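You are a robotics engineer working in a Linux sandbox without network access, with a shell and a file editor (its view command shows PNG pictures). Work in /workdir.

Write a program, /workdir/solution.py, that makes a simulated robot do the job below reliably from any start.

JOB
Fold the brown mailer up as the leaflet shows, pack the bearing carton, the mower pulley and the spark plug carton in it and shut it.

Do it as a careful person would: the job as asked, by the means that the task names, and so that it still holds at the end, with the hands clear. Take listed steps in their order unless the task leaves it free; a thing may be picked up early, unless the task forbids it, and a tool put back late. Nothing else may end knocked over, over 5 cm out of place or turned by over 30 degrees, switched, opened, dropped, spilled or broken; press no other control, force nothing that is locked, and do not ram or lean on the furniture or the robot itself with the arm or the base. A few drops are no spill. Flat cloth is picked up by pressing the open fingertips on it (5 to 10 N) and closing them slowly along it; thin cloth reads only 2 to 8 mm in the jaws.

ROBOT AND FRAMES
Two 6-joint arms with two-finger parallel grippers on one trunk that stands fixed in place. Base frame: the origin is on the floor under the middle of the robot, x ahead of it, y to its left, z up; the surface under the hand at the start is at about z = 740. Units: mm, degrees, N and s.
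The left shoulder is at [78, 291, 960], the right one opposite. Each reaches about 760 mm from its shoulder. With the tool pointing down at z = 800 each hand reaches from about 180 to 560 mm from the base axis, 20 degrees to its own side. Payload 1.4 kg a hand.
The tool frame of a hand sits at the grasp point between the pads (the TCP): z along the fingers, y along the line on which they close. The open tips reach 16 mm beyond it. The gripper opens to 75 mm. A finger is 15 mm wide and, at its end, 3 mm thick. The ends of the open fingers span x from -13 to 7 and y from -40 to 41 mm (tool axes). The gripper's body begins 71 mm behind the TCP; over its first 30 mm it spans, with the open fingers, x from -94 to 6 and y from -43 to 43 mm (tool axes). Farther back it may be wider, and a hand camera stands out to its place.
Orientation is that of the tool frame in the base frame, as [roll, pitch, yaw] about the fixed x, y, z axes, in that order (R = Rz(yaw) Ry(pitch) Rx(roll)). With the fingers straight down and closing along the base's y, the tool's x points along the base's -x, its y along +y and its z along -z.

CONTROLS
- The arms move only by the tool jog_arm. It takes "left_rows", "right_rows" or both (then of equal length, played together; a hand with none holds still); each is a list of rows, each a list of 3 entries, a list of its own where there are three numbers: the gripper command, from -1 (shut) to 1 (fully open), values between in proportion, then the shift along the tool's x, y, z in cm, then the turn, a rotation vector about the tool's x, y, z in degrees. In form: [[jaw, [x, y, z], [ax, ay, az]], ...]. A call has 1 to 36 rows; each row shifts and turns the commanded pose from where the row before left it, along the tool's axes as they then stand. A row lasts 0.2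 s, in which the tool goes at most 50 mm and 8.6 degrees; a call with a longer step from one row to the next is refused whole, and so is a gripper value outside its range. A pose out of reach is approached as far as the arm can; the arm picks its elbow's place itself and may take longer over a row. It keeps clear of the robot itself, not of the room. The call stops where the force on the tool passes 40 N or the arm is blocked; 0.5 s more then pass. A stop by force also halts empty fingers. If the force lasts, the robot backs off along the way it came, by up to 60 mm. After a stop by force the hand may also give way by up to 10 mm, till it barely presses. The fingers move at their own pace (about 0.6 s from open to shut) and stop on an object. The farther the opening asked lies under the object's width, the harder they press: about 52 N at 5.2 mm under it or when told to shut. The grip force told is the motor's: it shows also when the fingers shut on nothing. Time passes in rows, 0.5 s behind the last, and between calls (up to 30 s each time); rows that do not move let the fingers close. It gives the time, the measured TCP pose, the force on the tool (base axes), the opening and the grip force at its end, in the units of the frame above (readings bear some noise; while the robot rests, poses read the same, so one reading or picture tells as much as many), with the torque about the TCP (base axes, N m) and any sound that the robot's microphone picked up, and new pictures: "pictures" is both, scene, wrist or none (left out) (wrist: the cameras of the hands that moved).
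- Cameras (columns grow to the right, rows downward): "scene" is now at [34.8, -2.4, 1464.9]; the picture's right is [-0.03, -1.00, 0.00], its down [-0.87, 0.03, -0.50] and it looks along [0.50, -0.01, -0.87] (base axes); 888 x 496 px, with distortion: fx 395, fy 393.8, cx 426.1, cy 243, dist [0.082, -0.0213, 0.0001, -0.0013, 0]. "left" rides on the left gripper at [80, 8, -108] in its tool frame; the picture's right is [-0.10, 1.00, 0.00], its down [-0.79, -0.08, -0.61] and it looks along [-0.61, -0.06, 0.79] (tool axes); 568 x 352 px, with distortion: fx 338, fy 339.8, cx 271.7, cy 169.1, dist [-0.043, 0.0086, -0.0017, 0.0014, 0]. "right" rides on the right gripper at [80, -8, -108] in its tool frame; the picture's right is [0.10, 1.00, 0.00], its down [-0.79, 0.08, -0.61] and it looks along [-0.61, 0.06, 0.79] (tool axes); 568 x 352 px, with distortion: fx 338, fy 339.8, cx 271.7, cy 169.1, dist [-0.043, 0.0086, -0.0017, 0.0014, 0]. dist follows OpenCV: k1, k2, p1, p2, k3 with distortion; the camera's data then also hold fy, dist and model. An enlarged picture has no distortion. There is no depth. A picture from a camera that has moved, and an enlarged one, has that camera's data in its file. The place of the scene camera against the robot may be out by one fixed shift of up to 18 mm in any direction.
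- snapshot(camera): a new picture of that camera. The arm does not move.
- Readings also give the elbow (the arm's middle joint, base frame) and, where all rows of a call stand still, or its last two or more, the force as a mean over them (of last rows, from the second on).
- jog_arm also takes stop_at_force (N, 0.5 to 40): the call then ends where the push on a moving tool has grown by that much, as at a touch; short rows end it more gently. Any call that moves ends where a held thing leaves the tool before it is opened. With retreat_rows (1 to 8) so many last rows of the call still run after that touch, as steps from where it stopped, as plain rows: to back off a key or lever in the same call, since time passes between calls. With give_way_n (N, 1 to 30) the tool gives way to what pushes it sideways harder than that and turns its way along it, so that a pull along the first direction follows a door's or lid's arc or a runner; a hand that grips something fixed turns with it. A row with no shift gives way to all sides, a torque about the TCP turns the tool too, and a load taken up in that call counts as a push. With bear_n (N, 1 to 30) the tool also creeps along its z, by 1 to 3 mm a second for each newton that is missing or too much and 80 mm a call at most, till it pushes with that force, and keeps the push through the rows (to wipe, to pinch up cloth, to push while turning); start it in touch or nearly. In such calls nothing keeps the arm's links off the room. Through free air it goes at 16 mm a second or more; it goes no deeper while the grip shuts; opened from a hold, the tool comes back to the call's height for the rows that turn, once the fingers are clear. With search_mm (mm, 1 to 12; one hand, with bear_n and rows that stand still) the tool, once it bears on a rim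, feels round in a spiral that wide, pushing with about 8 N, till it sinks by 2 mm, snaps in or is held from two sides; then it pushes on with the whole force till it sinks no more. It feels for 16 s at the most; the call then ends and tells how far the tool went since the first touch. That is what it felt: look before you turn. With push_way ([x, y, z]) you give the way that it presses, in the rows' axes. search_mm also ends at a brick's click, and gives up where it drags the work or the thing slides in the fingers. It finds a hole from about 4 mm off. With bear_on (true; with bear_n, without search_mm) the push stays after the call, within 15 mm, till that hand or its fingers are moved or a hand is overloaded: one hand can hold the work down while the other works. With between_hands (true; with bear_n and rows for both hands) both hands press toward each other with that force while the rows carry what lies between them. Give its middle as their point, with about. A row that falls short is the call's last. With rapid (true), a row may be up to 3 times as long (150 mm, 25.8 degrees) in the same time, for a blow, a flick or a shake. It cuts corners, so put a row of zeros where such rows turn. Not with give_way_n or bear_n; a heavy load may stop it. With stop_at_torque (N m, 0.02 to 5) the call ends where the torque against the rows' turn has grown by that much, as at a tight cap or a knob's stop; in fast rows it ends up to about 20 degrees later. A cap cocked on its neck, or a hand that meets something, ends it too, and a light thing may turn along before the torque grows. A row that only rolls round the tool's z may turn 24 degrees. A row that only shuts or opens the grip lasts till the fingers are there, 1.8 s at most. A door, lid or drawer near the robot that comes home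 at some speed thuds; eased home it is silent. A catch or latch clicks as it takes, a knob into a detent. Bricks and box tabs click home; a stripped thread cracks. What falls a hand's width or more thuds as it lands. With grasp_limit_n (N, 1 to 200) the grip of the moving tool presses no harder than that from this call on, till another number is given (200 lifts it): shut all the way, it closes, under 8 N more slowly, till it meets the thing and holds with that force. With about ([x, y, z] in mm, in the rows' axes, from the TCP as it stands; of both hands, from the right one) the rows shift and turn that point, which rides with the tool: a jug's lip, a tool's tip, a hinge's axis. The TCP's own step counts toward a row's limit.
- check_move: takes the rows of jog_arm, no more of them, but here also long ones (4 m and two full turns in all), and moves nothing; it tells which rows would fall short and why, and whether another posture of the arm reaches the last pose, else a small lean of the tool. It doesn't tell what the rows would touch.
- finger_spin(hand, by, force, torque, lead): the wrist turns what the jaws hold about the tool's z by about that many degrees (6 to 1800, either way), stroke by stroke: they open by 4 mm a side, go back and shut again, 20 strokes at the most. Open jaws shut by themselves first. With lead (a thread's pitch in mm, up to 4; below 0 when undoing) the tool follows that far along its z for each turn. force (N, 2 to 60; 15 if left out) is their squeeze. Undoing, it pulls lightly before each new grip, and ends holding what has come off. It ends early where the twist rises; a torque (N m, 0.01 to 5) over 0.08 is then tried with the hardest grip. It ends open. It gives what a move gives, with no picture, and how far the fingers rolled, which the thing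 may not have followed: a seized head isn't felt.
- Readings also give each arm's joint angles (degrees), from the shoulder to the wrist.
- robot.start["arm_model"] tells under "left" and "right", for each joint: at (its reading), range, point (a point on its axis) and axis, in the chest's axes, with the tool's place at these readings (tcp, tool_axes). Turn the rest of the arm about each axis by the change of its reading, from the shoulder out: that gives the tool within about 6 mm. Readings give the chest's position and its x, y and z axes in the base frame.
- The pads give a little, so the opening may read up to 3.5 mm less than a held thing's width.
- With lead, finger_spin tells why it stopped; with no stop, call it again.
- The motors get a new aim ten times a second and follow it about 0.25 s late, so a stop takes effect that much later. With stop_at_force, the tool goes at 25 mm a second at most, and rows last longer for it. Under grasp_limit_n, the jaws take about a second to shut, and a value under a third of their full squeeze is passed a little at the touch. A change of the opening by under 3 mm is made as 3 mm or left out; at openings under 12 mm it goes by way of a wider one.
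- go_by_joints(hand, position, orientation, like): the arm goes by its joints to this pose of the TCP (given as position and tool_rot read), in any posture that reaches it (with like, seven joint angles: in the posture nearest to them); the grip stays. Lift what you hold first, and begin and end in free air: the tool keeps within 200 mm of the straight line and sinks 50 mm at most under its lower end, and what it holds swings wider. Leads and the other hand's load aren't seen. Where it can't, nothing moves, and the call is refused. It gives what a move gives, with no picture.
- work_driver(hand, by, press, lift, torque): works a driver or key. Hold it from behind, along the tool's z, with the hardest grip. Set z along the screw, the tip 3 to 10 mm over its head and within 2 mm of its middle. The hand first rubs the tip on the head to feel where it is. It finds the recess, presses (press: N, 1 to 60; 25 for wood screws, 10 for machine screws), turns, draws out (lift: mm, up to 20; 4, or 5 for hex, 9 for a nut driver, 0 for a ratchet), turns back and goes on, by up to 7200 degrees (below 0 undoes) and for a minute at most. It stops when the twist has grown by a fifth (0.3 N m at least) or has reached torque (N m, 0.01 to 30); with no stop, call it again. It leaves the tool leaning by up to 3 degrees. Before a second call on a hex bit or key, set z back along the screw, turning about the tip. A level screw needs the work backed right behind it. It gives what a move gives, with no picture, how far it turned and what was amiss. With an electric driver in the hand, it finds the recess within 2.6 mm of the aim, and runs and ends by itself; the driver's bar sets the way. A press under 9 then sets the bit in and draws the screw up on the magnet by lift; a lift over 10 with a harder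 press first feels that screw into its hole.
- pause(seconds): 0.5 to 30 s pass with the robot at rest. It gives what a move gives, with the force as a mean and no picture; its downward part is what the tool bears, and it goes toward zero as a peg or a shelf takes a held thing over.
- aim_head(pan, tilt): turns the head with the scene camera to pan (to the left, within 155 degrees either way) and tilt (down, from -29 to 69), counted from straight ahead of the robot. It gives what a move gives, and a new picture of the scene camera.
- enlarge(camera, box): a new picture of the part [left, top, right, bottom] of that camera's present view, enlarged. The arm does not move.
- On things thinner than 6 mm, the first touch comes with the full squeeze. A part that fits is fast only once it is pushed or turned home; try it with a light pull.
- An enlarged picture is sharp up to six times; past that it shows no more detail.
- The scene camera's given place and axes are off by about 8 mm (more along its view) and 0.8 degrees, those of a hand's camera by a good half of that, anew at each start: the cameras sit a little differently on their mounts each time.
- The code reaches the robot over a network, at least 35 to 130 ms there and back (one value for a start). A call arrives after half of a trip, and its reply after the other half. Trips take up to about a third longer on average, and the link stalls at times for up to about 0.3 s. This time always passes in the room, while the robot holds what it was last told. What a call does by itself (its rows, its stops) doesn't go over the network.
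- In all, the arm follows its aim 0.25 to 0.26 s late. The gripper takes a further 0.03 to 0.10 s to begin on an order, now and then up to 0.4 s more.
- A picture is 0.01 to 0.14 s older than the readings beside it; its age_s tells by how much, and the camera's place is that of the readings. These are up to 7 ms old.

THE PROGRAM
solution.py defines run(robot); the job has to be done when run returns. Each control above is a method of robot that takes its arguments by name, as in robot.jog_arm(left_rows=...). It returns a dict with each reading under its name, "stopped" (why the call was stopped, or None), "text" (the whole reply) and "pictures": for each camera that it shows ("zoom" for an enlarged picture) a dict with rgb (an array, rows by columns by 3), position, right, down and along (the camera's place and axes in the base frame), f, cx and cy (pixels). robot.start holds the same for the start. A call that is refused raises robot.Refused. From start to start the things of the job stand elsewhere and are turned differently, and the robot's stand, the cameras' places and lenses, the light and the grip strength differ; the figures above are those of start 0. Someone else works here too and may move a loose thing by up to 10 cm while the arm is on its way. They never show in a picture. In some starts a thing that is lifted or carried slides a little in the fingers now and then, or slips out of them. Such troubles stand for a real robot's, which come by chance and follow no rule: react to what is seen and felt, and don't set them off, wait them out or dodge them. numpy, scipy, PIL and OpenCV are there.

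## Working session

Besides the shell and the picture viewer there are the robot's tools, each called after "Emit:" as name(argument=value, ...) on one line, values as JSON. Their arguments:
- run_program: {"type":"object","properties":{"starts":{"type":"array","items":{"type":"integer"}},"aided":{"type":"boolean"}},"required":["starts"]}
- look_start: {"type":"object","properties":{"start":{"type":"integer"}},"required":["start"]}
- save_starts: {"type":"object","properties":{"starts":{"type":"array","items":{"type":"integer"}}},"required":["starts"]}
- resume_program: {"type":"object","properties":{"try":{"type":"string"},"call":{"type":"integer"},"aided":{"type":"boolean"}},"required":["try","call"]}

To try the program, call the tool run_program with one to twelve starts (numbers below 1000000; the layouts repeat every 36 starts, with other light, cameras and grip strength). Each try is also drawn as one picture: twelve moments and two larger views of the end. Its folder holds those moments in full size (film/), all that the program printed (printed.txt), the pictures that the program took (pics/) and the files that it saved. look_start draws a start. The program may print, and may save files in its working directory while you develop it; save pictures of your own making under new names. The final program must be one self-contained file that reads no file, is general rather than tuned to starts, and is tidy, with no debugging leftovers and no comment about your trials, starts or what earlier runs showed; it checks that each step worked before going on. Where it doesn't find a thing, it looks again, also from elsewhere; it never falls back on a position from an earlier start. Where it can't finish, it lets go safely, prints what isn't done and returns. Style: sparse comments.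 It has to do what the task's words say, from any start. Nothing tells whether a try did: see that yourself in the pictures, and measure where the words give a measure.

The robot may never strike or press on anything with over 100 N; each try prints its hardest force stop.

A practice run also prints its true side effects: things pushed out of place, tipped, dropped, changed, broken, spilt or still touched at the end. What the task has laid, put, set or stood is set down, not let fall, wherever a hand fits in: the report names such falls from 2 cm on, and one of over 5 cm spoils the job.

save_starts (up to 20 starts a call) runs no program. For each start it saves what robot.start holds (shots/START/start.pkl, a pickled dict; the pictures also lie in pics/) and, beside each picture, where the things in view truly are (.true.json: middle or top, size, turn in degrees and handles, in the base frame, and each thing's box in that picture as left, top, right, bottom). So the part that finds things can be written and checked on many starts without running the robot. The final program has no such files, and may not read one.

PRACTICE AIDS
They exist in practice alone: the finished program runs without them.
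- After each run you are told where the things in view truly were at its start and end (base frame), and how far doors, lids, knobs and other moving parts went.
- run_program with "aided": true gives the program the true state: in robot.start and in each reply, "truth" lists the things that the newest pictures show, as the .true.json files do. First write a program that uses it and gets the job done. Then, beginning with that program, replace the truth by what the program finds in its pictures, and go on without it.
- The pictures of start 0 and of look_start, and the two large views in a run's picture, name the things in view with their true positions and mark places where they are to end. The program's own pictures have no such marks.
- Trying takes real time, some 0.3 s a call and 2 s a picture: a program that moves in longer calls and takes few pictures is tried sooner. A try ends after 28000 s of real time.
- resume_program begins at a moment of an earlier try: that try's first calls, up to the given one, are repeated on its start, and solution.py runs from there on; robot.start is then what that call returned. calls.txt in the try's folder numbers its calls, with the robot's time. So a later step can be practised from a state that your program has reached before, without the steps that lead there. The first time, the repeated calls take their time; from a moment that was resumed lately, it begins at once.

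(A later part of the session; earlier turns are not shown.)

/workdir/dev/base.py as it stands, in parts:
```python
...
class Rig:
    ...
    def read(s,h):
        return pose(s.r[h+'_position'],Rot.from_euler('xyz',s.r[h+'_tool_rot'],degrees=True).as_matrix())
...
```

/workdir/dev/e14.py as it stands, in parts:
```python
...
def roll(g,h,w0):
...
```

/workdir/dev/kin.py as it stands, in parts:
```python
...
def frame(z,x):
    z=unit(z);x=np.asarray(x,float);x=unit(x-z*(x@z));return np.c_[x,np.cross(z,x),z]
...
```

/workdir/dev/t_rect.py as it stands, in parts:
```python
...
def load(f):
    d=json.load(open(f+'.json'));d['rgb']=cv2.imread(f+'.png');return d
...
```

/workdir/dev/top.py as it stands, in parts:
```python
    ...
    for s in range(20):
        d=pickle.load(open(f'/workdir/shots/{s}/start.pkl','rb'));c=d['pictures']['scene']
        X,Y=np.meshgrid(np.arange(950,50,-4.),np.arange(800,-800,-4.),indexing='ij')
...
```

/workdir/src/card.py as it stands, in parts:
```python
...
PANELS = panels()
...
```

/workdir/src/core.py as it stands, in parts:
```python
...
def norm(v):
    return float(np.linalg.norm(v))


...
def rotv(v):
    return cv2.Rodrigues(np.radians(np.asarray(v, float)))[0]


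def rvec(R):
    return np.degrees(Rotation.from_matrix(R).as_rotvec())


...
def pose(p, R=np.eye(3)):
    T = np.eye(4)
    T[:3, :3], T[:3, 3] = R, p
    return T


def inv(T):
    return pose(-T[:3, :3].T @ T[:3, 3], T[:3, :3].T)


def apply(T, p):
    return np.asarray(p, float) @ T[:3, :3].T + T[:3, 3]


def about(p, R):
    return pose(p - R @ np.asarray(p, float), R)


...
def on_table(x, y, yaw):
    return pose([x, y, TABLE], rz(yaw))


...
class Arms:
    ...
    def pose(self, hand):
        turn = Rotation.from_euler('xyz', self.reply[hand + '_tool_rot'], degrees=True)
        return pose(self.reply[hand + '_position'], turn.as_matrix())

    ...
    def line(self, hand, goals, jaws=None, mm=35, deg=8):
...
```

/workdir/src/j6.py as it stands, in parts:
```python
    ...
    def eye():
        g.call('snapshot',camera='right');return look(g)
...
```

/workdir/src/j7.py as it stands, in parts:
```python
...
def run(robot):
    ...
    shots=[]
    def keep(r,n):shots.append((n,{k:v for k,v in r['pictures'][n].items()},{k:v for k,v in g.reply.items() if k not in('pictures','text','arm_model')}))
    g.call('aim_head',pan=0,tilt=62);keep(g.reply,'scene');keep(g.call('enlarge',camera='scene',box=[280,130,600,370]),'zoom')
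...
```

View /workdir/pics/m.png

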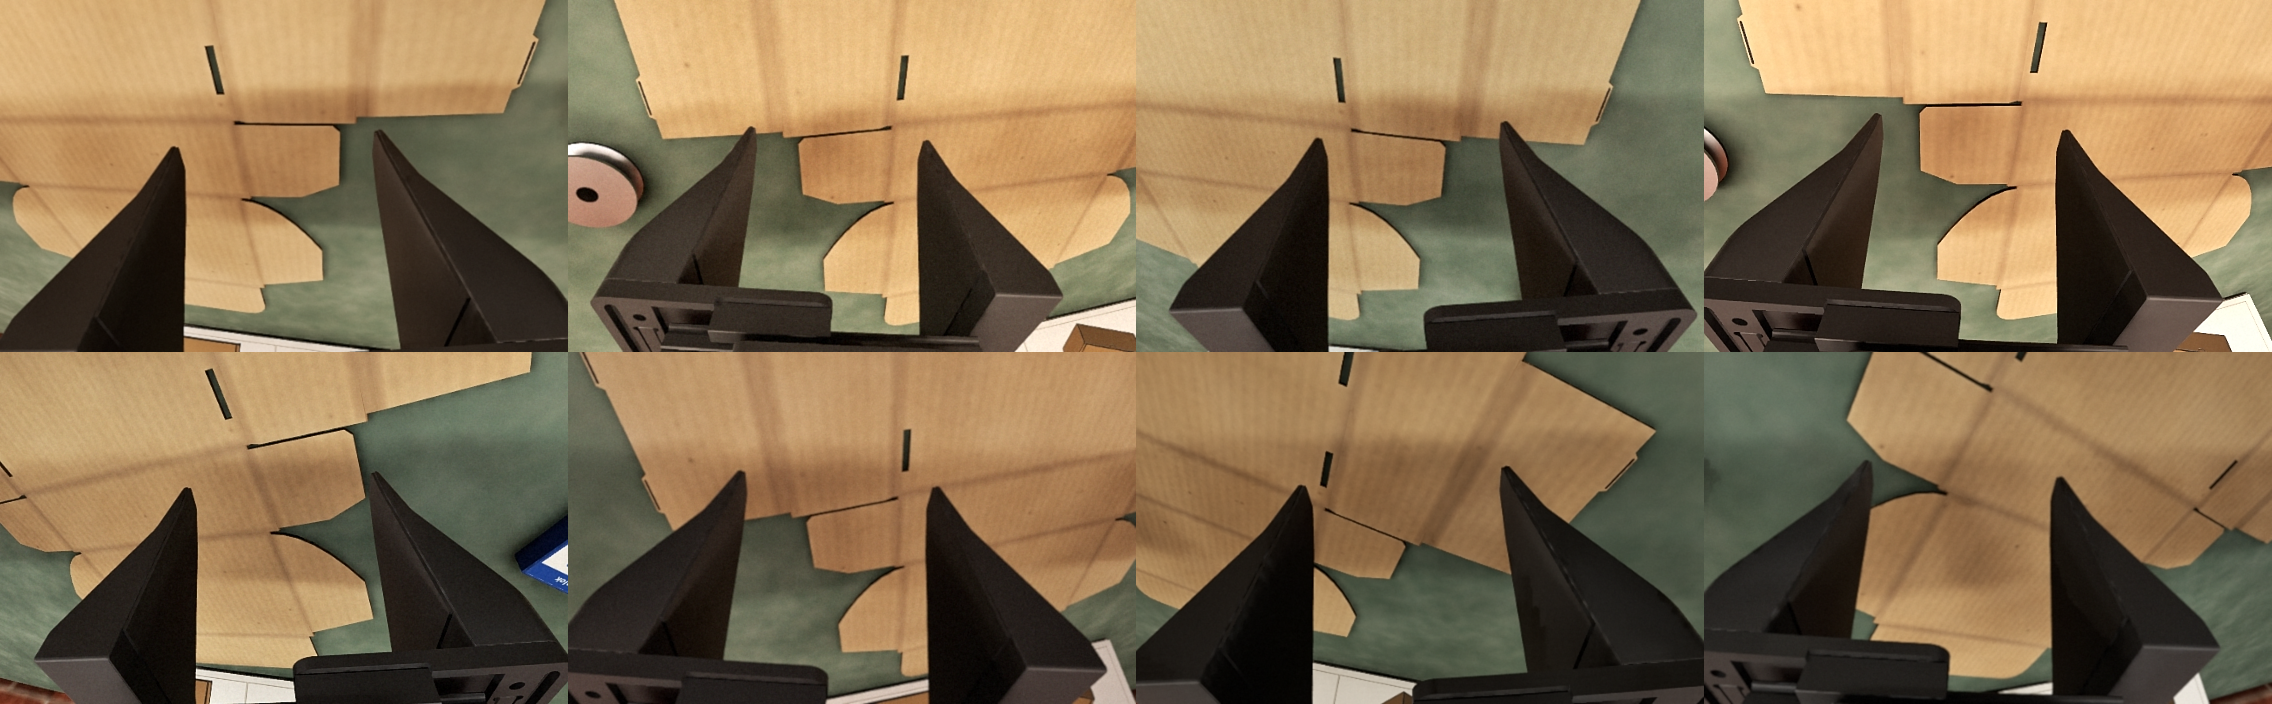

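```bash
cd /workdir && ls runs/045_start7/pics | tail -30 | tr '\n' ' '; ls runs/054_start7/pics | tr '\n' ' '; ls runs/032_start7/pics | tr '\n' ' '; ls runs/055_start7/pics | head
```

```text
304_scene.json 304_scene.png 309_scene.json 309_scene.png 313_right.json 313_right.png 313_scene.json 313_scene.png 314_scene.json 314_scene.png 315_right.json 315_right.png 315_scene.json 315_scene.png 316_scene.json 316_scene.png 323_scene.json 323_scene.png 329_scene.json 329_scene.png 330_left.json 330_left.png 330_right.json 330_right.png 330_scene.json 330_scene.png 331_scene.json 331_scene.png 335_scene.json 335_scene.png 374_right.json 374_right.png 375_scene.json 375_scene.png 377_scene.json 377_scene.png 381_scene.json 381_scene.png 382_left.json 382_left.png 382_right.json 382_right.png 382_scene.json 382_scene.png 383_scene.json 383_scene.png 384_right.json 384_right.png 385_scene.json 385_scene.png 387_scene.json 387_scene.png 388_right.json 388_right.png 389_scene.json 389_scene.png 390_left.json 390_left.png 390_right.json 390_right.png 390_scene.json 390_scene.png 391_scene.json 391_scene.png 392_left.json 392_left.png 392_right.json 392_right.png 392_scene.json 392_scene.png 393_scene.json 393_scene.png 394_left.json 394_left.png 394_right.json 394_right.png 394_scene.json 394_scene.png 395_scene.json 395_scene.png 396_right.json 396_right.png 397_scene.json 397_scene.png 402_scene.json 402_scene.png 405_scene.json 405_scene.png 406_right.json 406_right.png 406_scene.json 406_scene.png 407_scene.json 407_scene.png 408_right.json 408_right.png 408_scene.json 408_scene.png 409_scene.json 409_scene.png 411_scene.json 411_scene.png 416_scene.json 416_scene.png 418_scene.json 418_scene.png 000_left.json 000_left.png 000_right.json 000_right.png 000_scene.json 000_scene.png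 005_scene.json 005_scene.png 007_scene.json 007_scene.png 014_scene.json 014_scene.png 024_scene.json 024_scene.png 028_scene.json 028_scene.png 029_left.json 029_left.png 029_right.json 029_right.png 029_scene.json 029_scene.png 030_scene.json 030_scene.png 034_scene.json 034_scene.png 036_scene.json 036_scene.png 047_scene.json 047_scene.png 048_right.json 048_right.png 048_scene.json 048_scene.png 049_scene.json 049_scene.png 055_scene.json 055_scene.png 062_left.json 062_left.png 062_scene.json 062_scene.png 063_scene.json 063_scene.png 069_scene.json 069_scene.png 071_left.json 071_left.png 071_right.json 071_right.png 071_scene.json 071_scene.png 074_scene.json 074_scene.png 078_scene.json 078_scene.png 080_scene.json 080_scene.png 088_scene.json 088_scene.png 097_scene.json 097_scene.png 100_scene.json 100_scene.png 101_left.json 101_left.png 101_right.json 101_right.png 101_scene.json 101_scene.png 102_scene.json 102_scene.png 106_scene.json 106_scene.png 108_scene.json 108_scene.png 117_scene.json 117_scene.png 118_right.json 118_right.png 118_scene.json 118_scene.png 119_scene.json 119_scene.png 125_scene.json 125_scene.png 130_left.json 130_left.png 130_scene.json 130_scene.png 131_scene.json 131_scene.png 137_scene.json 137_scene.png 139_left.json 139_left.png 139_right.json 139_right.png 139_scene.json 139_scene.png 142_scene.json 142_scene.png 000_left.json
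000_left.png
000_right.json
000_right.png
000_scene.json
000_scene.png
003_scene.json
003_scene.png
004_zoom.json
004_zoom.png
```

```bash
cd /workdir && python3 - <<'E'
import pickle,cv2,numpy as np
shots,am,TRUE=pickle.load(open('runs/055_start7/cal.pkl','rb'))
im=cv2.imdecode(shots[1][1]['rgb'],1)[:,:,::-1];print(im.shape)
cv2.imwrite('pics/m.png',cv2.resize(im,None,fx=1.8,fy=1.8,interpolation=cv2.INTER_CUBIC))
E
```

```text
(498, 888, 3)
```

View /workdir/pics/m.png

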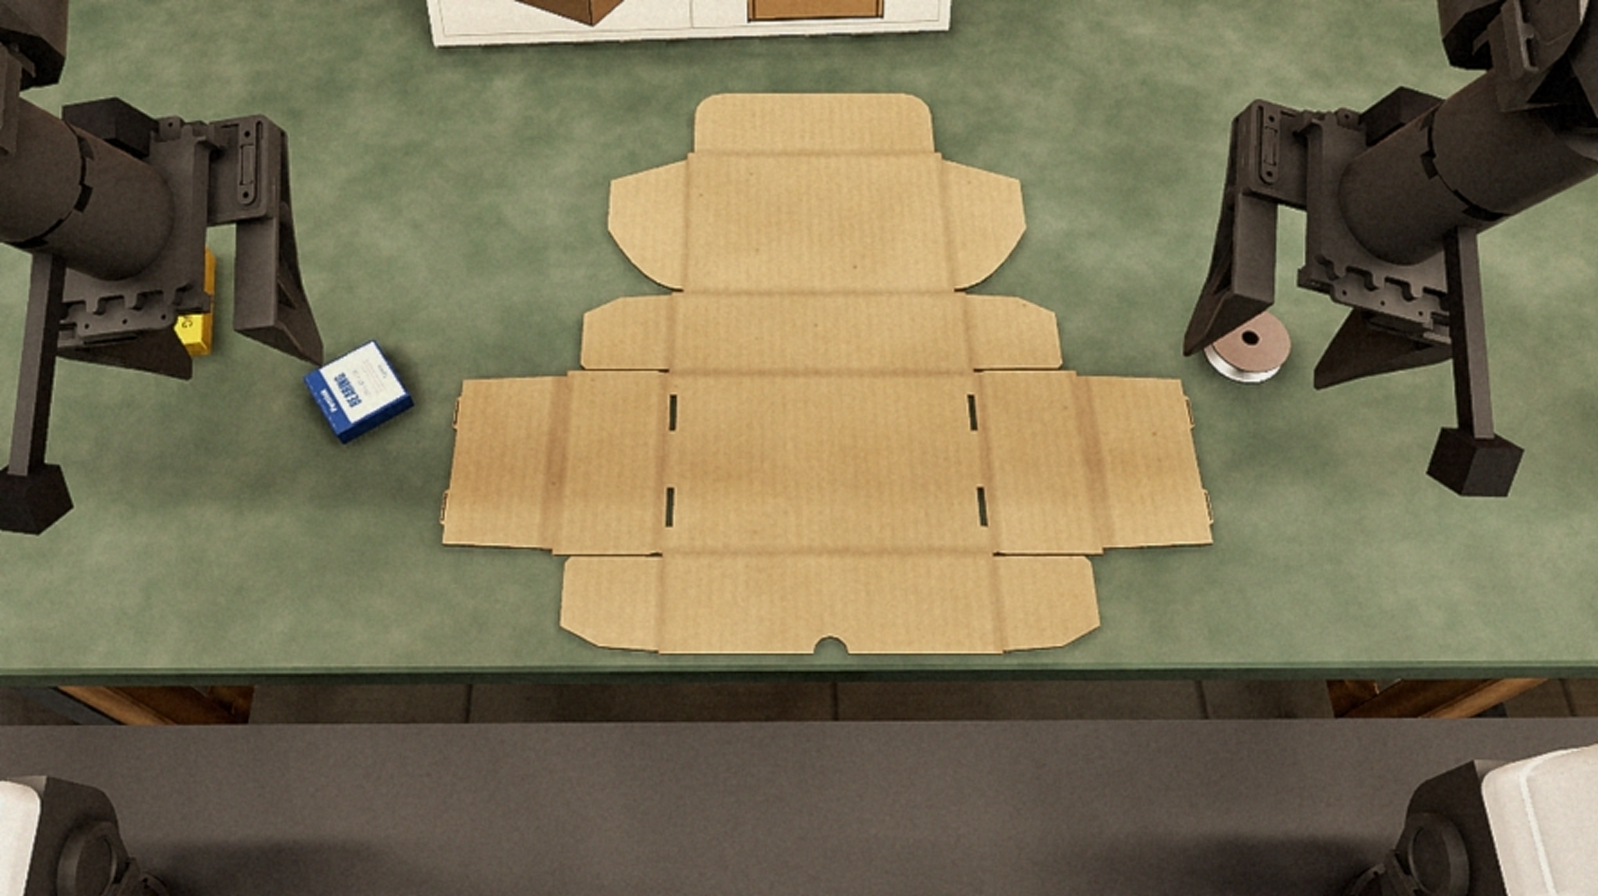

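```bash
cd /workdir && python3 - <<'E'
import cv2,numpy as np
fs=['032_start7/pics/014','032_start7/pics/069','032_start7/pics/074','032_start7/pics/142','045_start7/pics/304','048_start7/pics/'+sorted(f for f in __import__('os').listdir('runs/048_start7/pics') if 'scene.png' in f)[-1][:3],'054_start7/pics/375','054_start7/pics/397','054_start7/pics/418']
ims=[cv2.resize(cv2.imread('runs/'+f+'_scene.png')[90:340,290:600],None,fx=2,fy=2,interpolation=cv2.INTER_CUBIC) for f in fs]
cv2.imwrite('pics/m.png',np.vstack([np.hstack(ims[i:i+3]) for i in range(0,9,3)]))
E
```

```text
(no output)
```

View /workdir/pics/m.png

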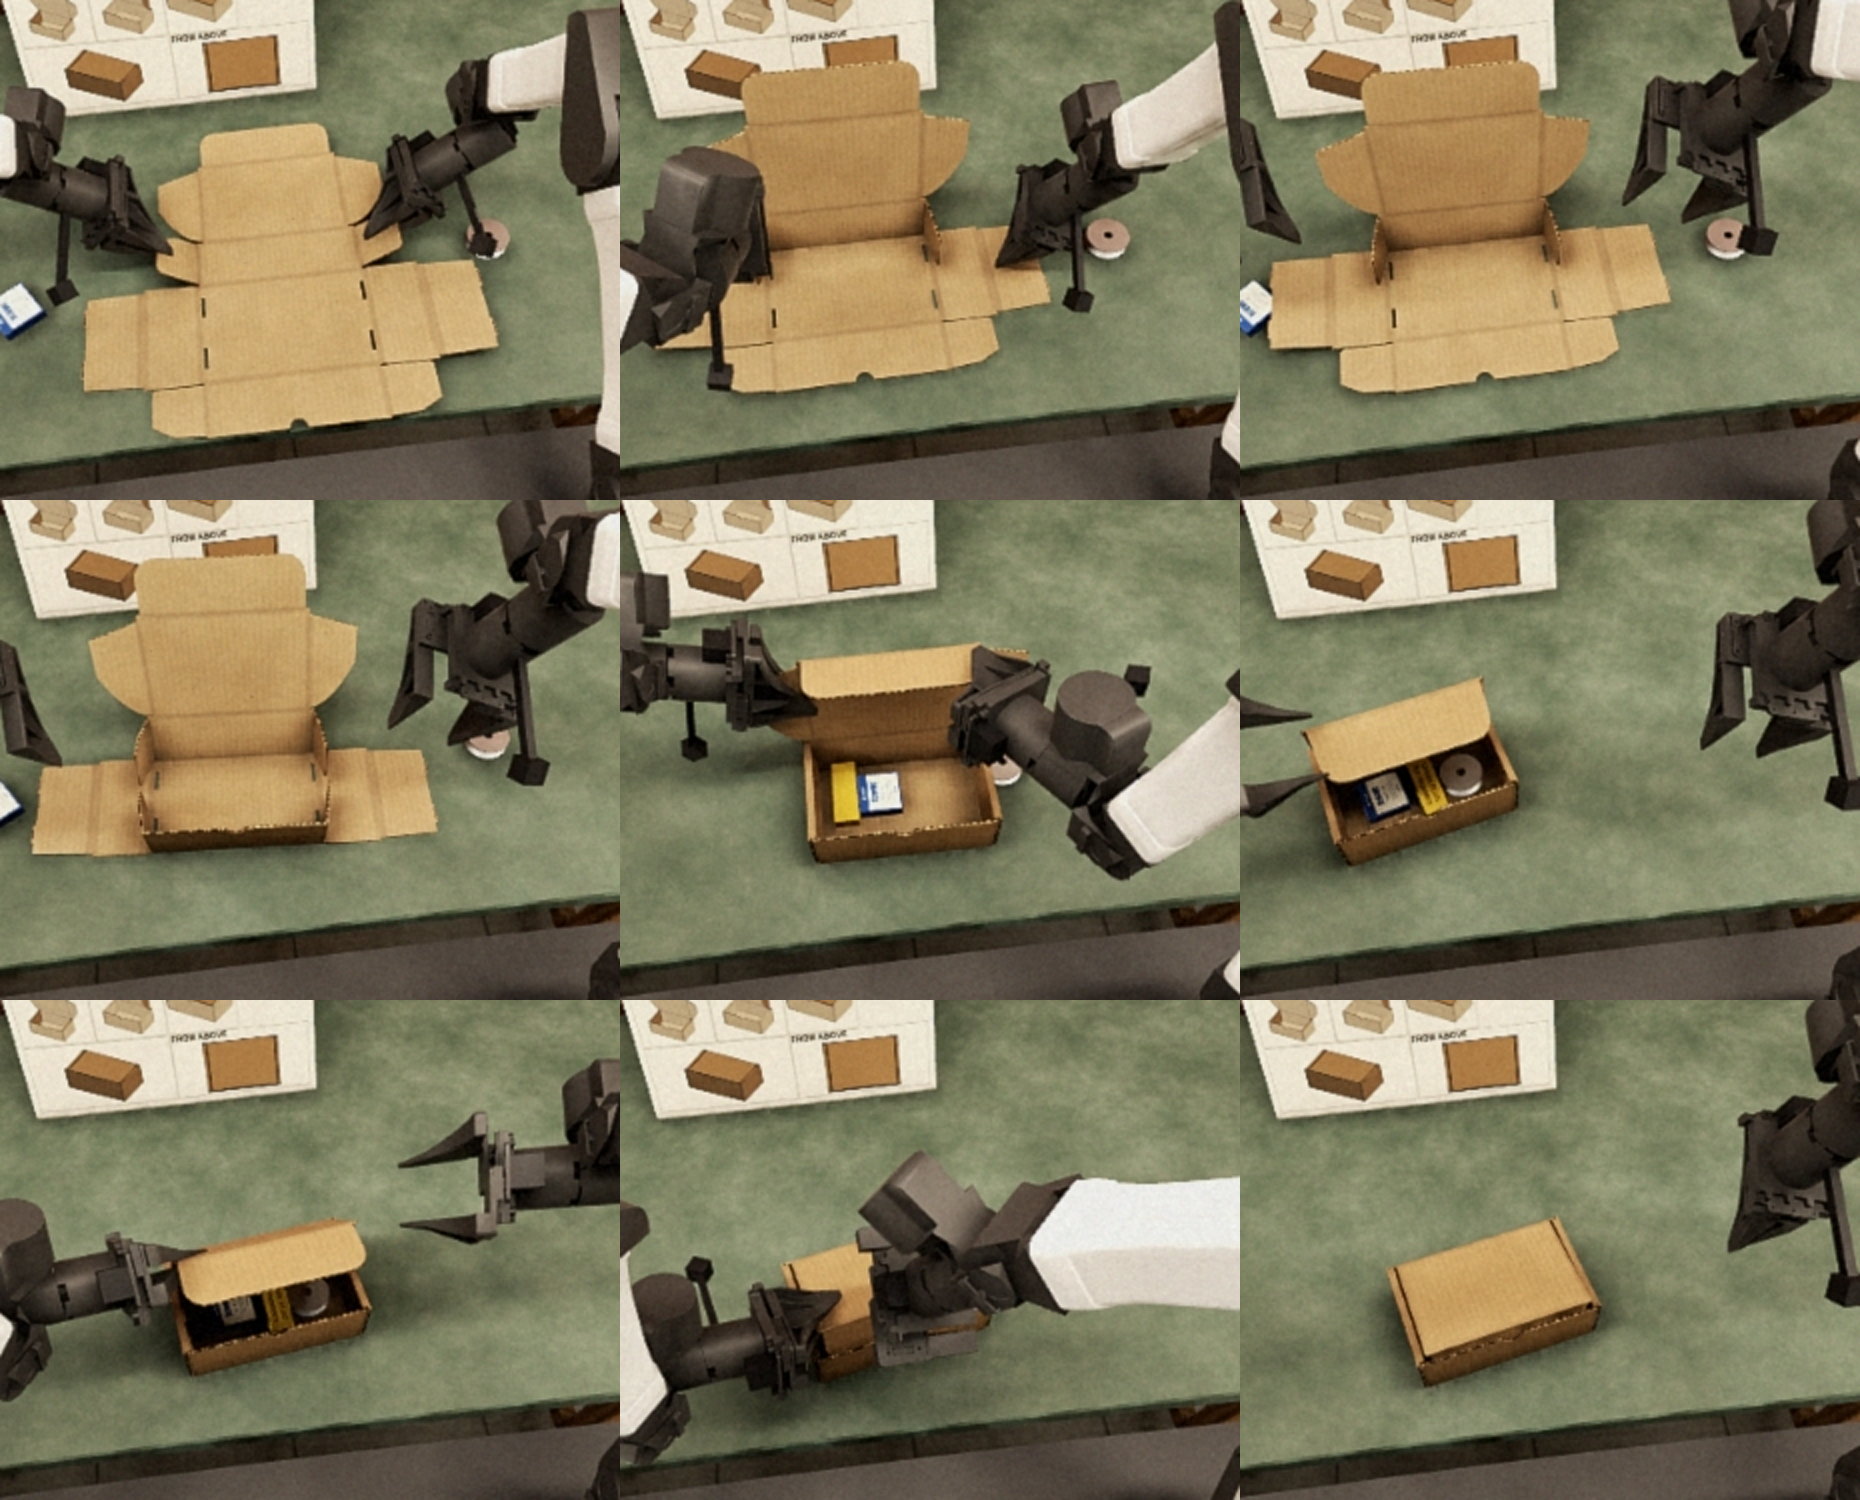

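```bash
cd /workdir && python3 - <<'E'
import pickle,cv2,numpy as np
import matplotlib;matplotlib.use('Agg');import matplotlib.pyplot as plt
fig,ax=plt.subplots(4,6,figsize=(18,11))
k=0
for s in (0,1,3,4,6,9,11,13,15,16,17,19):
    d=pickle.load(open(f'shots/{s}/start.pkl','rb'))
    for n in('scene','left'):
        im=cv2.GaussianBlur(d['pictures'][n]['rgb'].astype(np.float32),(0,0),.8)
        if n=='scene':im=im[60:380,200:700]
        L=np.log(im+8).reshape(-1,3)
        H,_,_=np.histogram2d(L[:,0]-L[:,1],L[:,1]-L[:,2],bins=90,range=[[-.4,.8],[-.2,1]])
        a=ax.flat[k];a.imshow(np.log(H.T+1),origin='lower',extent=[-.4,.8,-.2,1],cmap='turbo');a.set_title(f'{s} {n}',fontsize=9);k+=1
plt.tight_layout();plt.savefig('pics/m.png',dpi=90)
E
```

```text
Traceback (most recent call last):
  File "<stdin>", line 2, in <module>
ModuleNotFoundError: No module named 'matplotlib'
```

View /workdir/pics/m.png

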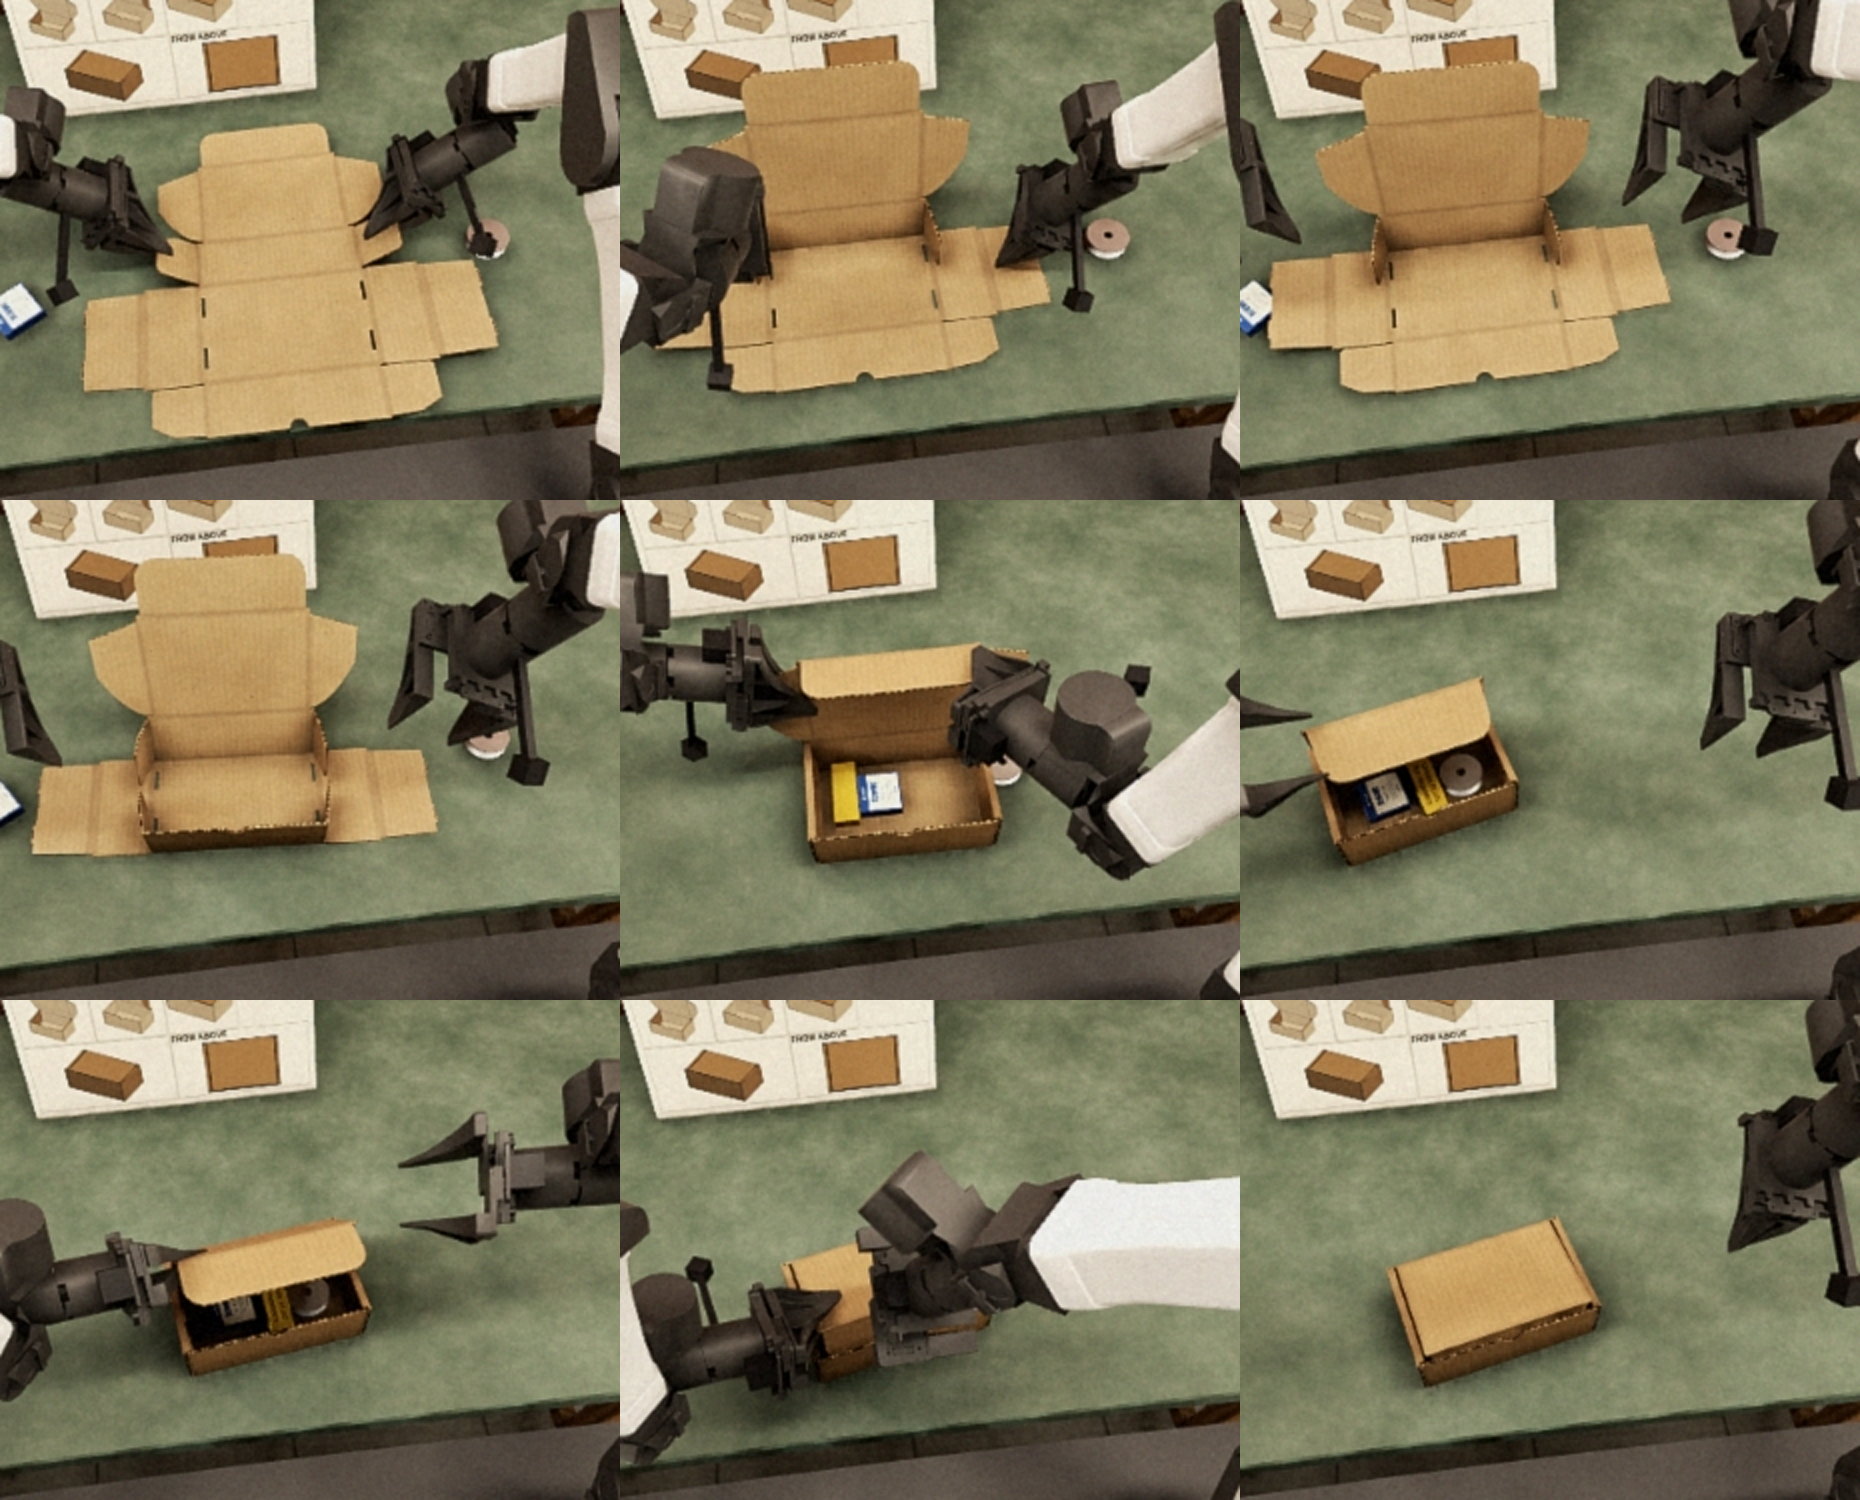

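```bash
cd /workdir && python3 - <<'E'
import pickle,cv2,numpy as np
T=[]
for s in (0,1,3,4,6,9,11,13,15,16,17,19):
    d=pickle.load(open(f'shots/{s}/start.pkl','rb'))
    for n in('scene','left'):
        im=cv2.GaussianBlur(d['pictures'][n]['rgb'].astype(np.float32),(0,0),.8)
        if n=='scene':im=im[60:380,200:700]
        L=np.log(im+8).reshape(-1,3)
        H,_,_=np.histogram2d(L[:,0]-L[:,1],L[:,1]-L[:,2],bins=120,range=[[-.4,.8],[-.2,1]])
        a=cv2.applyColorMap(np.uint8(np.clip(np.log(H.T[::-1]+1)*32,0,255)),cv2.COLORMAP_TURBO);a=cv2.resize(a,None,fx=2,fy=2,interpolation=0)
        for x in(0,.2,.4):cv2.line(a,(int((x+.4)*200),0),(int((x+.4)*200),240),(200,200,200),1);cv2.line(a,(0,int((1-x)*200)),(240,int((1-x)*200)),(200,200,200),1)
        cv2.putText(a,f'{s} {n}',(3,14),0,.5,(255,255,255),1);T.append(a)
cv2.imwrite('pics/m.png',np.vstack([np.hstack(T[i:i+6]) for i in range(0,24,6)]))
E
```

```text
(no output)
```

View /workdir/pics/m.png

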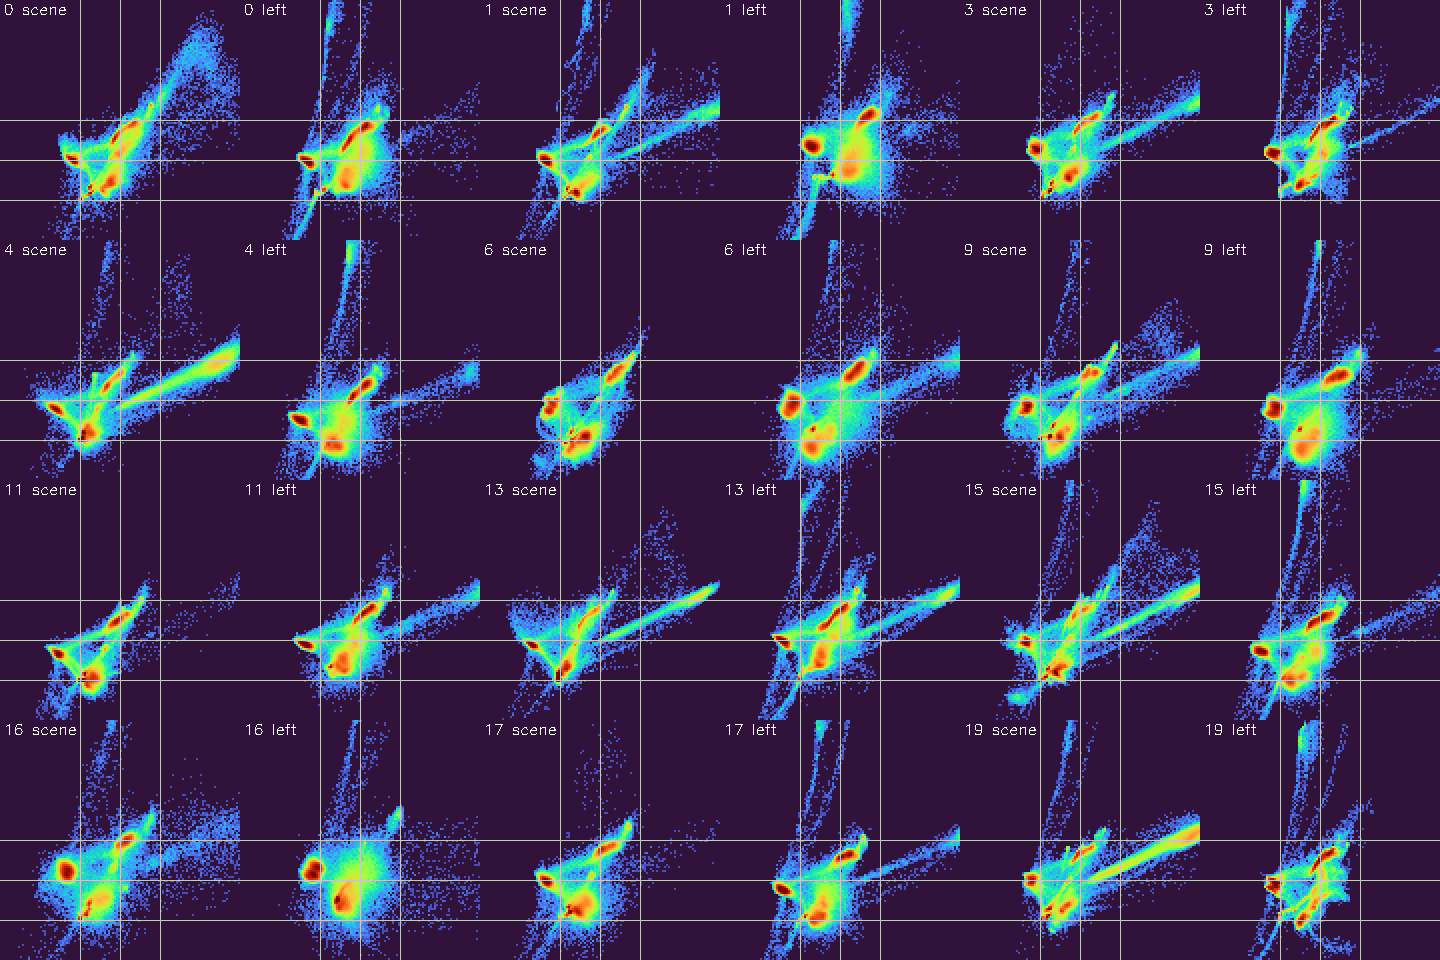

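```bash
cd /workdir
cat > src/see.py <<'E'
# ---------------------------------------------------------------- sight

def ramp(x, low, high):
    return np.clip((x - low) / (high - low), 0, 1)


def sample(image, pixels):
    flat = pixels.reshape(-1, 2).astype(np.float32)
    flat = np.r_[flat, np.zeros((-len(flat) % 256, 2), np.float32)].reshape(-1, 256, 2)
    return cv2.remap(image, flat, None, cv2.INTER_LINEAR).ravel()[:pixels.size // 2].reshape(pixels.shape[:-1])


def nudge(x):
    return pose(x[:3], rotv(x[3:6]))


def twist(T):
    return np.r_[T[:3, 3], rvec(T[:3, :3])]


class View:
    """A picture without distortion, its camera, and how much each pixel looks like card or background."""

    def __init__(self, picture):
        axes = np.c_[picture['right'], picture['down'], picture['along']]
        self.pose = pose(picture['position'], Rotation.from_matrix(axes).as_matrix())
        self.focus = np.array([picture['f'], picture.get('fy', picture['f'])])
        self.centre = np.array([picture['cx'], picture['cy']])
        K = np.diag([*self.focus, 1.0])
        K[:2, 2] = self.centre
        rgb = cv2.undistort(picture['rgb'], K, np.array(picture.get('dist', np.zeros(5)), float))
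        self.rgb = rgb
        r, g, b = cv2.split(np.log(cv2.GaussianBlur(rgb.astype(np.float32), (0, 0), 0.7) + 8))
        red, yellow = r - g, g - b
        green = (red < 0.02) & (yellow > 0.05) & (g > 3.9)
        table = [np.median(c[green]) for c in (red, yellow, g)] if green.sum() > 2000 else (-0.07, 0.19, 4.8)
        self.red, self.yellow, self.light = red - table[0], yellow - table[1], g - table[2]
        red, yellow, light = self.red, self.yellow, self.light
        self.table = ramp(red, 0.2, 0.06) * ramp(yellow, -0.2, -0.1) * ramp(light, -1.7, -1.3)
        self.card = (ramp(red, 0.06, 0.2) * ramp(yellow - np.maximum(0, 0.6 * red - 0.15), -0.04, 0.05)
                     * ramp(yellow - red, 0.35, 0.25) * ramp(light, -1.4, -1.0))
        self.behind = np.maximum(self.table, ramp(light, 0.2, 0.35) * ramp(yellow, 0.06, 0.0))
        self.table, self.card, self.behind = (c.astype(np.float32) for c in (self.table, self.card, self.behind))

    def pixels(self, points):
        """Of points in the camera's own frame."""
        return points[..., :2] / np.maximum(points[..., 2:], 15) * self.focus + self.centre

    def project(self, points):
        return self.pixels(apply(inv(self.pose), points))

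    def ray(self, pixels, z):
        d = (np.asarray(pixels, float) - self.centre) / self.focus
        d = np.concatenate([d, np.ones(d.shape[:-1] + (1,))], -1) @ self.pose[:3, :3].T
        return self.pose[:3, 3] + d * ((z - self.pose[2, 3]) / d[..., 2:])


def dotted(outline, step=5.0):
    corners = np.array(outline, float)
    return np.concatenate([np.linspace(a, b, int(norm(b - a) / step) + 2)[:-1]
                           for a, b in zip(corners, np.roll(corners, -1, 0))])


RIMS = {name: np.array([np.c_[dots, np.full(len(dots), w)] for w in (0.0, 3.0)])
        for name, dots in ((name, dotted(panel[3])) for name, panel in PANELS.items())}


def rims(folds):
    """The rims of both faces of all panels, in the mailer's frame."""
    at = {}
    for name, (parent, point, axis, _) in PANELS.items():
        at[name] = np.eye(4) if parent is None else at[parent] @ about(
            [*point, 1.5], rotv(np.array([*axis, 0]) * folds.get(name, 0)))
    return [face for name in PANELS for face in apply(at[name], RIMS[name])]


def shadow(rings, shape, scale=1.0):
    mask = np.zeros(shape, np.uint8)
    for ring in rings:
        cv2.fillPoly(mask, [np.int32(np.clip(ring * scale, -5000, 5000) * 8)], 1, shift=3)
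    return mask


def match(view, rings, reach):
    """Pairs the outline of the drawn rings with the card's edges: (which dots, normals, places along them)."""
    mask = shadow(rings, view.card.shape).astype(np.float32)
    dots = np.concatenate(rings)
    way = np.concatenate([np.roll(r, -1, 0) - np.roll(r, 1, 0) for r in rings])
    normal = way[:, ::-1] * [1, -1] / (np.linalg.norm(way, axis=1, keepdims=True) + 1e-6)
    side = sample(mask, dots - 1.6 * normal) - sample(mask, dots + 1.6 * normal)
    normal *= np.sign(side)[:, None]
    inside = (dots > 4).all(1) & (dots < np.array(mask.shape[::-1]) - 5).all(1)
    index = np.flatnonzero((np.abs(side) > 0.75) & inside & (sample(mask, dots + 5 * normal) < 0.1))
    if not len(index):
        return index, normal[index], np.zeros(0), 0
    steps = np.arange(-reach - 5, reach + 5.1, 0.5)
    line = dots[index, None] + steps[:, None] * normal[index, None]
    card, behind = sample(view.card, line).cumsum(1), sample(view.behind, line).cumsum(1)
    score = (card[:, 10:-10] - card[:, :-20] + behind[:, 20:] - behind[:, 10:-10]) / 20
    best = np.argmax(score - 0.15 * np.abs(steps[10:-10]) / reach, 1)
    good = (score[np.arange(len(index)), best] > 0.68) & (best > 0) & (best < score.shape[1] - 1)
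    place = (dots[index] * normal[index]).sum(1) + steps[10 + best] + 0.25
    return index[good], normal[index][good], place[good], len(index)


def align(views, draw, spread, reaches=(24, 16, 10, 6, 4, 3)):
    """Finds the x for which draw(x), rings of pixels for each view, lies on the card's edges.

    Returns x, the share of the outline that was found and x's uncertainty.
    """
    spread = np.asarray(spread, float)
    x = np.zeros(len(spread))
    for reach in reaches:
        pairs = [match(view, rings, reach) for view, rings in zip(views, draw(x))]

        def miss(x):
            return np.concatenate([(np.concatenate(rings)[i] * n).sum(1) - p for rings, (i, n, p, _) in zip(draw(x), pairs)])
        first = miss(x)
        J = np.array([(miss(x + d) - first) / 0.1 for d in np.eye(len(x)) * 0.1]).T
        step = np.zeros(len(x))
        for soft in (reach, reach / 2, reach / 4, reach / 4, reach / 5):
            weight = 0.05 / (1 + ((first + J @ step) / soft) ** 2) ** 2 / max(soft / 2, 1)
            H = J.T * weight @ J + np.diag(spread ** -2)
            step = -np.linalg.solve(H, J.T * weight @ first + x / spread ** 2)
        x = x + step
    return x, (np.abs(miss(x)) < 1.5).sum() / max(1, sum(p[3] for p in pairs)), np.sqrt(np.diag(np.linalg.inv(H)))


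E
cat > dev/lib.py <<'E'
import pickle,sys,json
for f in('core','card','see'):exec(open(f'/workdir/src/{f}.py').read())
np.set_printoptions(precision=1,suppress=True,linewidth=200)
def cal(s,run='055'):
    shots,am,TRUE=pickle.load(open(f'/workdir/runs/{run}_start{s}/cal.pkl','rb'))
    for n,p,r in shots:p['rgb']=cv2.imdecode(p['rgb'],1)
    return shots,am,TRUE
def pic(f):
    p=json.load(open(f+'.json'));p['rgb']=cv2.imread(f+'.png')[:,:,::-1].copy();return p
def over(v,rings,c=(255,0,255)):
    im=v.rgb.copy()
    for r in rings:
        for p in r:
            if 0<=p[0]<im.shape[1]-1 and 0<=p[1]<im.shape[0]-1:im[int(p[1]+.5),int(p[0]+.5)]=c
    return im
def sheet(ims,cols,w=None,name='m'):
    h0,w0=ims[0].shape[:2];w=w or w0;ims=[cv2.resize(i,(w,h0*w//w0),interpolation=cv2.INTER_AREA if w<w0 else cv2.INTER_CUBIC) for i in ims]
    while len(ims)%cols:ims.append(np.zeros_like(ims[0]))
    cv2.imwrite(f'/workdir/pics/{name}.png',np.vstack([np.hstack(ims[i:i+cols]) for i in range(0,len(ims),cols)])[:,:,::-1])
def reading(r,h):return pose(r[h+'_position'],Rotation.from_euler('xyz',r[h+'_tool_rot'],degrees=True).as_matrix())
E
cat > dev/c1.py <<'E'
exec(open('/workdir/dev/lib.py').read())
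import time
R0=rims({});out={}
for s in(7,0,2,5):
    shots,am,TRUE=cal(s);m=TRUE['brown mailer'];M=on_table(*m['centre'][:2],m['yaw']);ims=[];res=[]
    for n,p,r in shots:
        t=time.time();v=View(p);C=inv(v.pose)@M
        draw=lambda x:[[v.pixels(apply(nudge(x)@C,q)) for q in R0]]
        x,share,sd=align([v],draw,[15,15,15,4,4,4],(40,30,24,16,10,6,4,3))
        res.append((n,v.pose,M@inv(nudge(x)@C),share,sd,r));ims.append(over(v,draw(x)[0]))
        if s==7:print(s,n,twist(inv(nudge(x))),'%.2f'%share,sd,'%.2f'%(time.time()-t))
    out[s]=res,M,am
    if s==7:sheet(ims[2:18],4,500)
pickle.dump(out,open('/workdir/dev/c1.pkl','wb'))
E
python3 dev/c1.py
```

```text
7 scene [ 1.  10.4  4.4 -0.5 -0.2  0.1] 1.00 [9.5 6.4 2.8 0.4 0.6 0.2] 0.10
7 zoom [ 0.  17.2  1.5 -0.  -0.2  0.1] 0.99 [5.9 4.  1.6 0.3 0.4 0.1] 0.09
7 left [ -8.4 -10.4  14.6  -3.3  -0.1   1.1] 0.64 [2.7 2.9 1.4 0.5 0.4 0.3] 0.06
7 right [ 7.7  3.4 -4.4  1.4 -4.4  4.2] 0.55 [2.8 2.5 2.  0.4 0.4 0.2] 0.06
7 left [-10.9 -13.7  11.8  -3.1   0.6   1.6] 0.81 [2.1 2.  1.5 0.4 0.4 0.3] 0.06
7 right [12.6  3.1 -7.2  1.5 -4.5  3.6] 0.75 [2.5 2.4 2.4 0.5 0.4 0.4] 0.06
7 left [ -1.4 -15.8  17.1  -2.9  -0.4   3.5] 0.63 [1.4 1.2 1.3 0.2 0.2 0.2] 0.07
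7 right [13.1  2.7 -3.6  0.7 -4.2  4.4] 0.41 [1.8 1.8 2.6 0.4 0.4 0.4] 0.07
7 left [-10.7  -3.9  10.5  -3.2   0.1  -0.4] 0.85 [4.6 2.6 2.2 0.4 0.7 0.2] 0.06
7 right [ 1.1 -0.5 -0.1  1.3 -3.4  3.5] 0.72 [5.9 2.9 3.9 0.5 0.9 0.3] 0.06
7 left [ 0.3 -7.8 -1.4 -1.  -0.4  3.1] 0.75 [ 4.2  3.8 10.8  0.8  0.8  0.6] 0.06
7 right [12.6  2.2  4.1  1.8 -3.4  4.5] 0.80 [3.1 3.5 9.  0.7 0.7 0.8] 0.06
7 left [-9.  -8.4 12.  -3.6 -0.5  1. ] 0.75 [4.7 1.6 3.2 0.3 0.6 0.2] 0.06
7 right [10.3  1.9 -5.2  1.4 -4.8  4.6] 0.81 [2.2 1.1 1.6 0.2 0.3 0.2] 0.06
7 left [ 0.4  6.7 16.1  0.2  1.5  3. ] 0.72 [7.4 4.3 2.3 0.7 1.  0.2] 0.06
7 right [  5.4   1.7 -11.3   2.5  -1.9   5.4] 0.42 [8.4 6.3 4.2 1.  1.1 0.3] 0.06
7 left [-2.4  9.3 15.3  0.7  2.1  2.9] 0.78 [1.2 0.8 0.8 0.1 0.2 0.1] 0.07
7 right [10.9 -2.6 -6.9  1.1 -2.1  5.8] 0.75 [1.1 0.9 1.  0.2 0.2 0.1] 0.07
7 left [ -4.6 -16.5  14.8  -2.    0.    4. ] 0.80 [6.7 2.1 3.5 0.3 0.8 0.3] 0.06
7 right [ 1.8  0.7  0.8  1.2 -3.2  4.5] 0.67 [7.6 2.2 4.8 0.3 0.9 0.3] 0.06
7 left [ -3.6 -13.1  17.7  -2.7   0.4   3.2] 0.66 [2.6 2.9 2.2 0.4 0.4 0.3] 0.07
7 right [ 8.   3.3  0.2  1.3 -3.4  4.6] 0.53 [3.7 3.4 3.3 0.5 0.5 0.3] 0.07
7 left [ -9.3 -10.8  14.3  -3.4   0.    1.3] 0.81 [2.8 2.3 1.4 0.3 0.4 0.2] 0.06
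7 right [ 8.7  2.4 -4.7  1.3 -4.4  4. ] 0.77 [2.3 2.5 2.1 0.4 0.3 0.2] 0.06
7 scene [-0.4 10.   4.2 -0.5 -0.3  0.3] 1.00 [9.  6.7 3.3 0.5 0.6 0.3] 0.09
```

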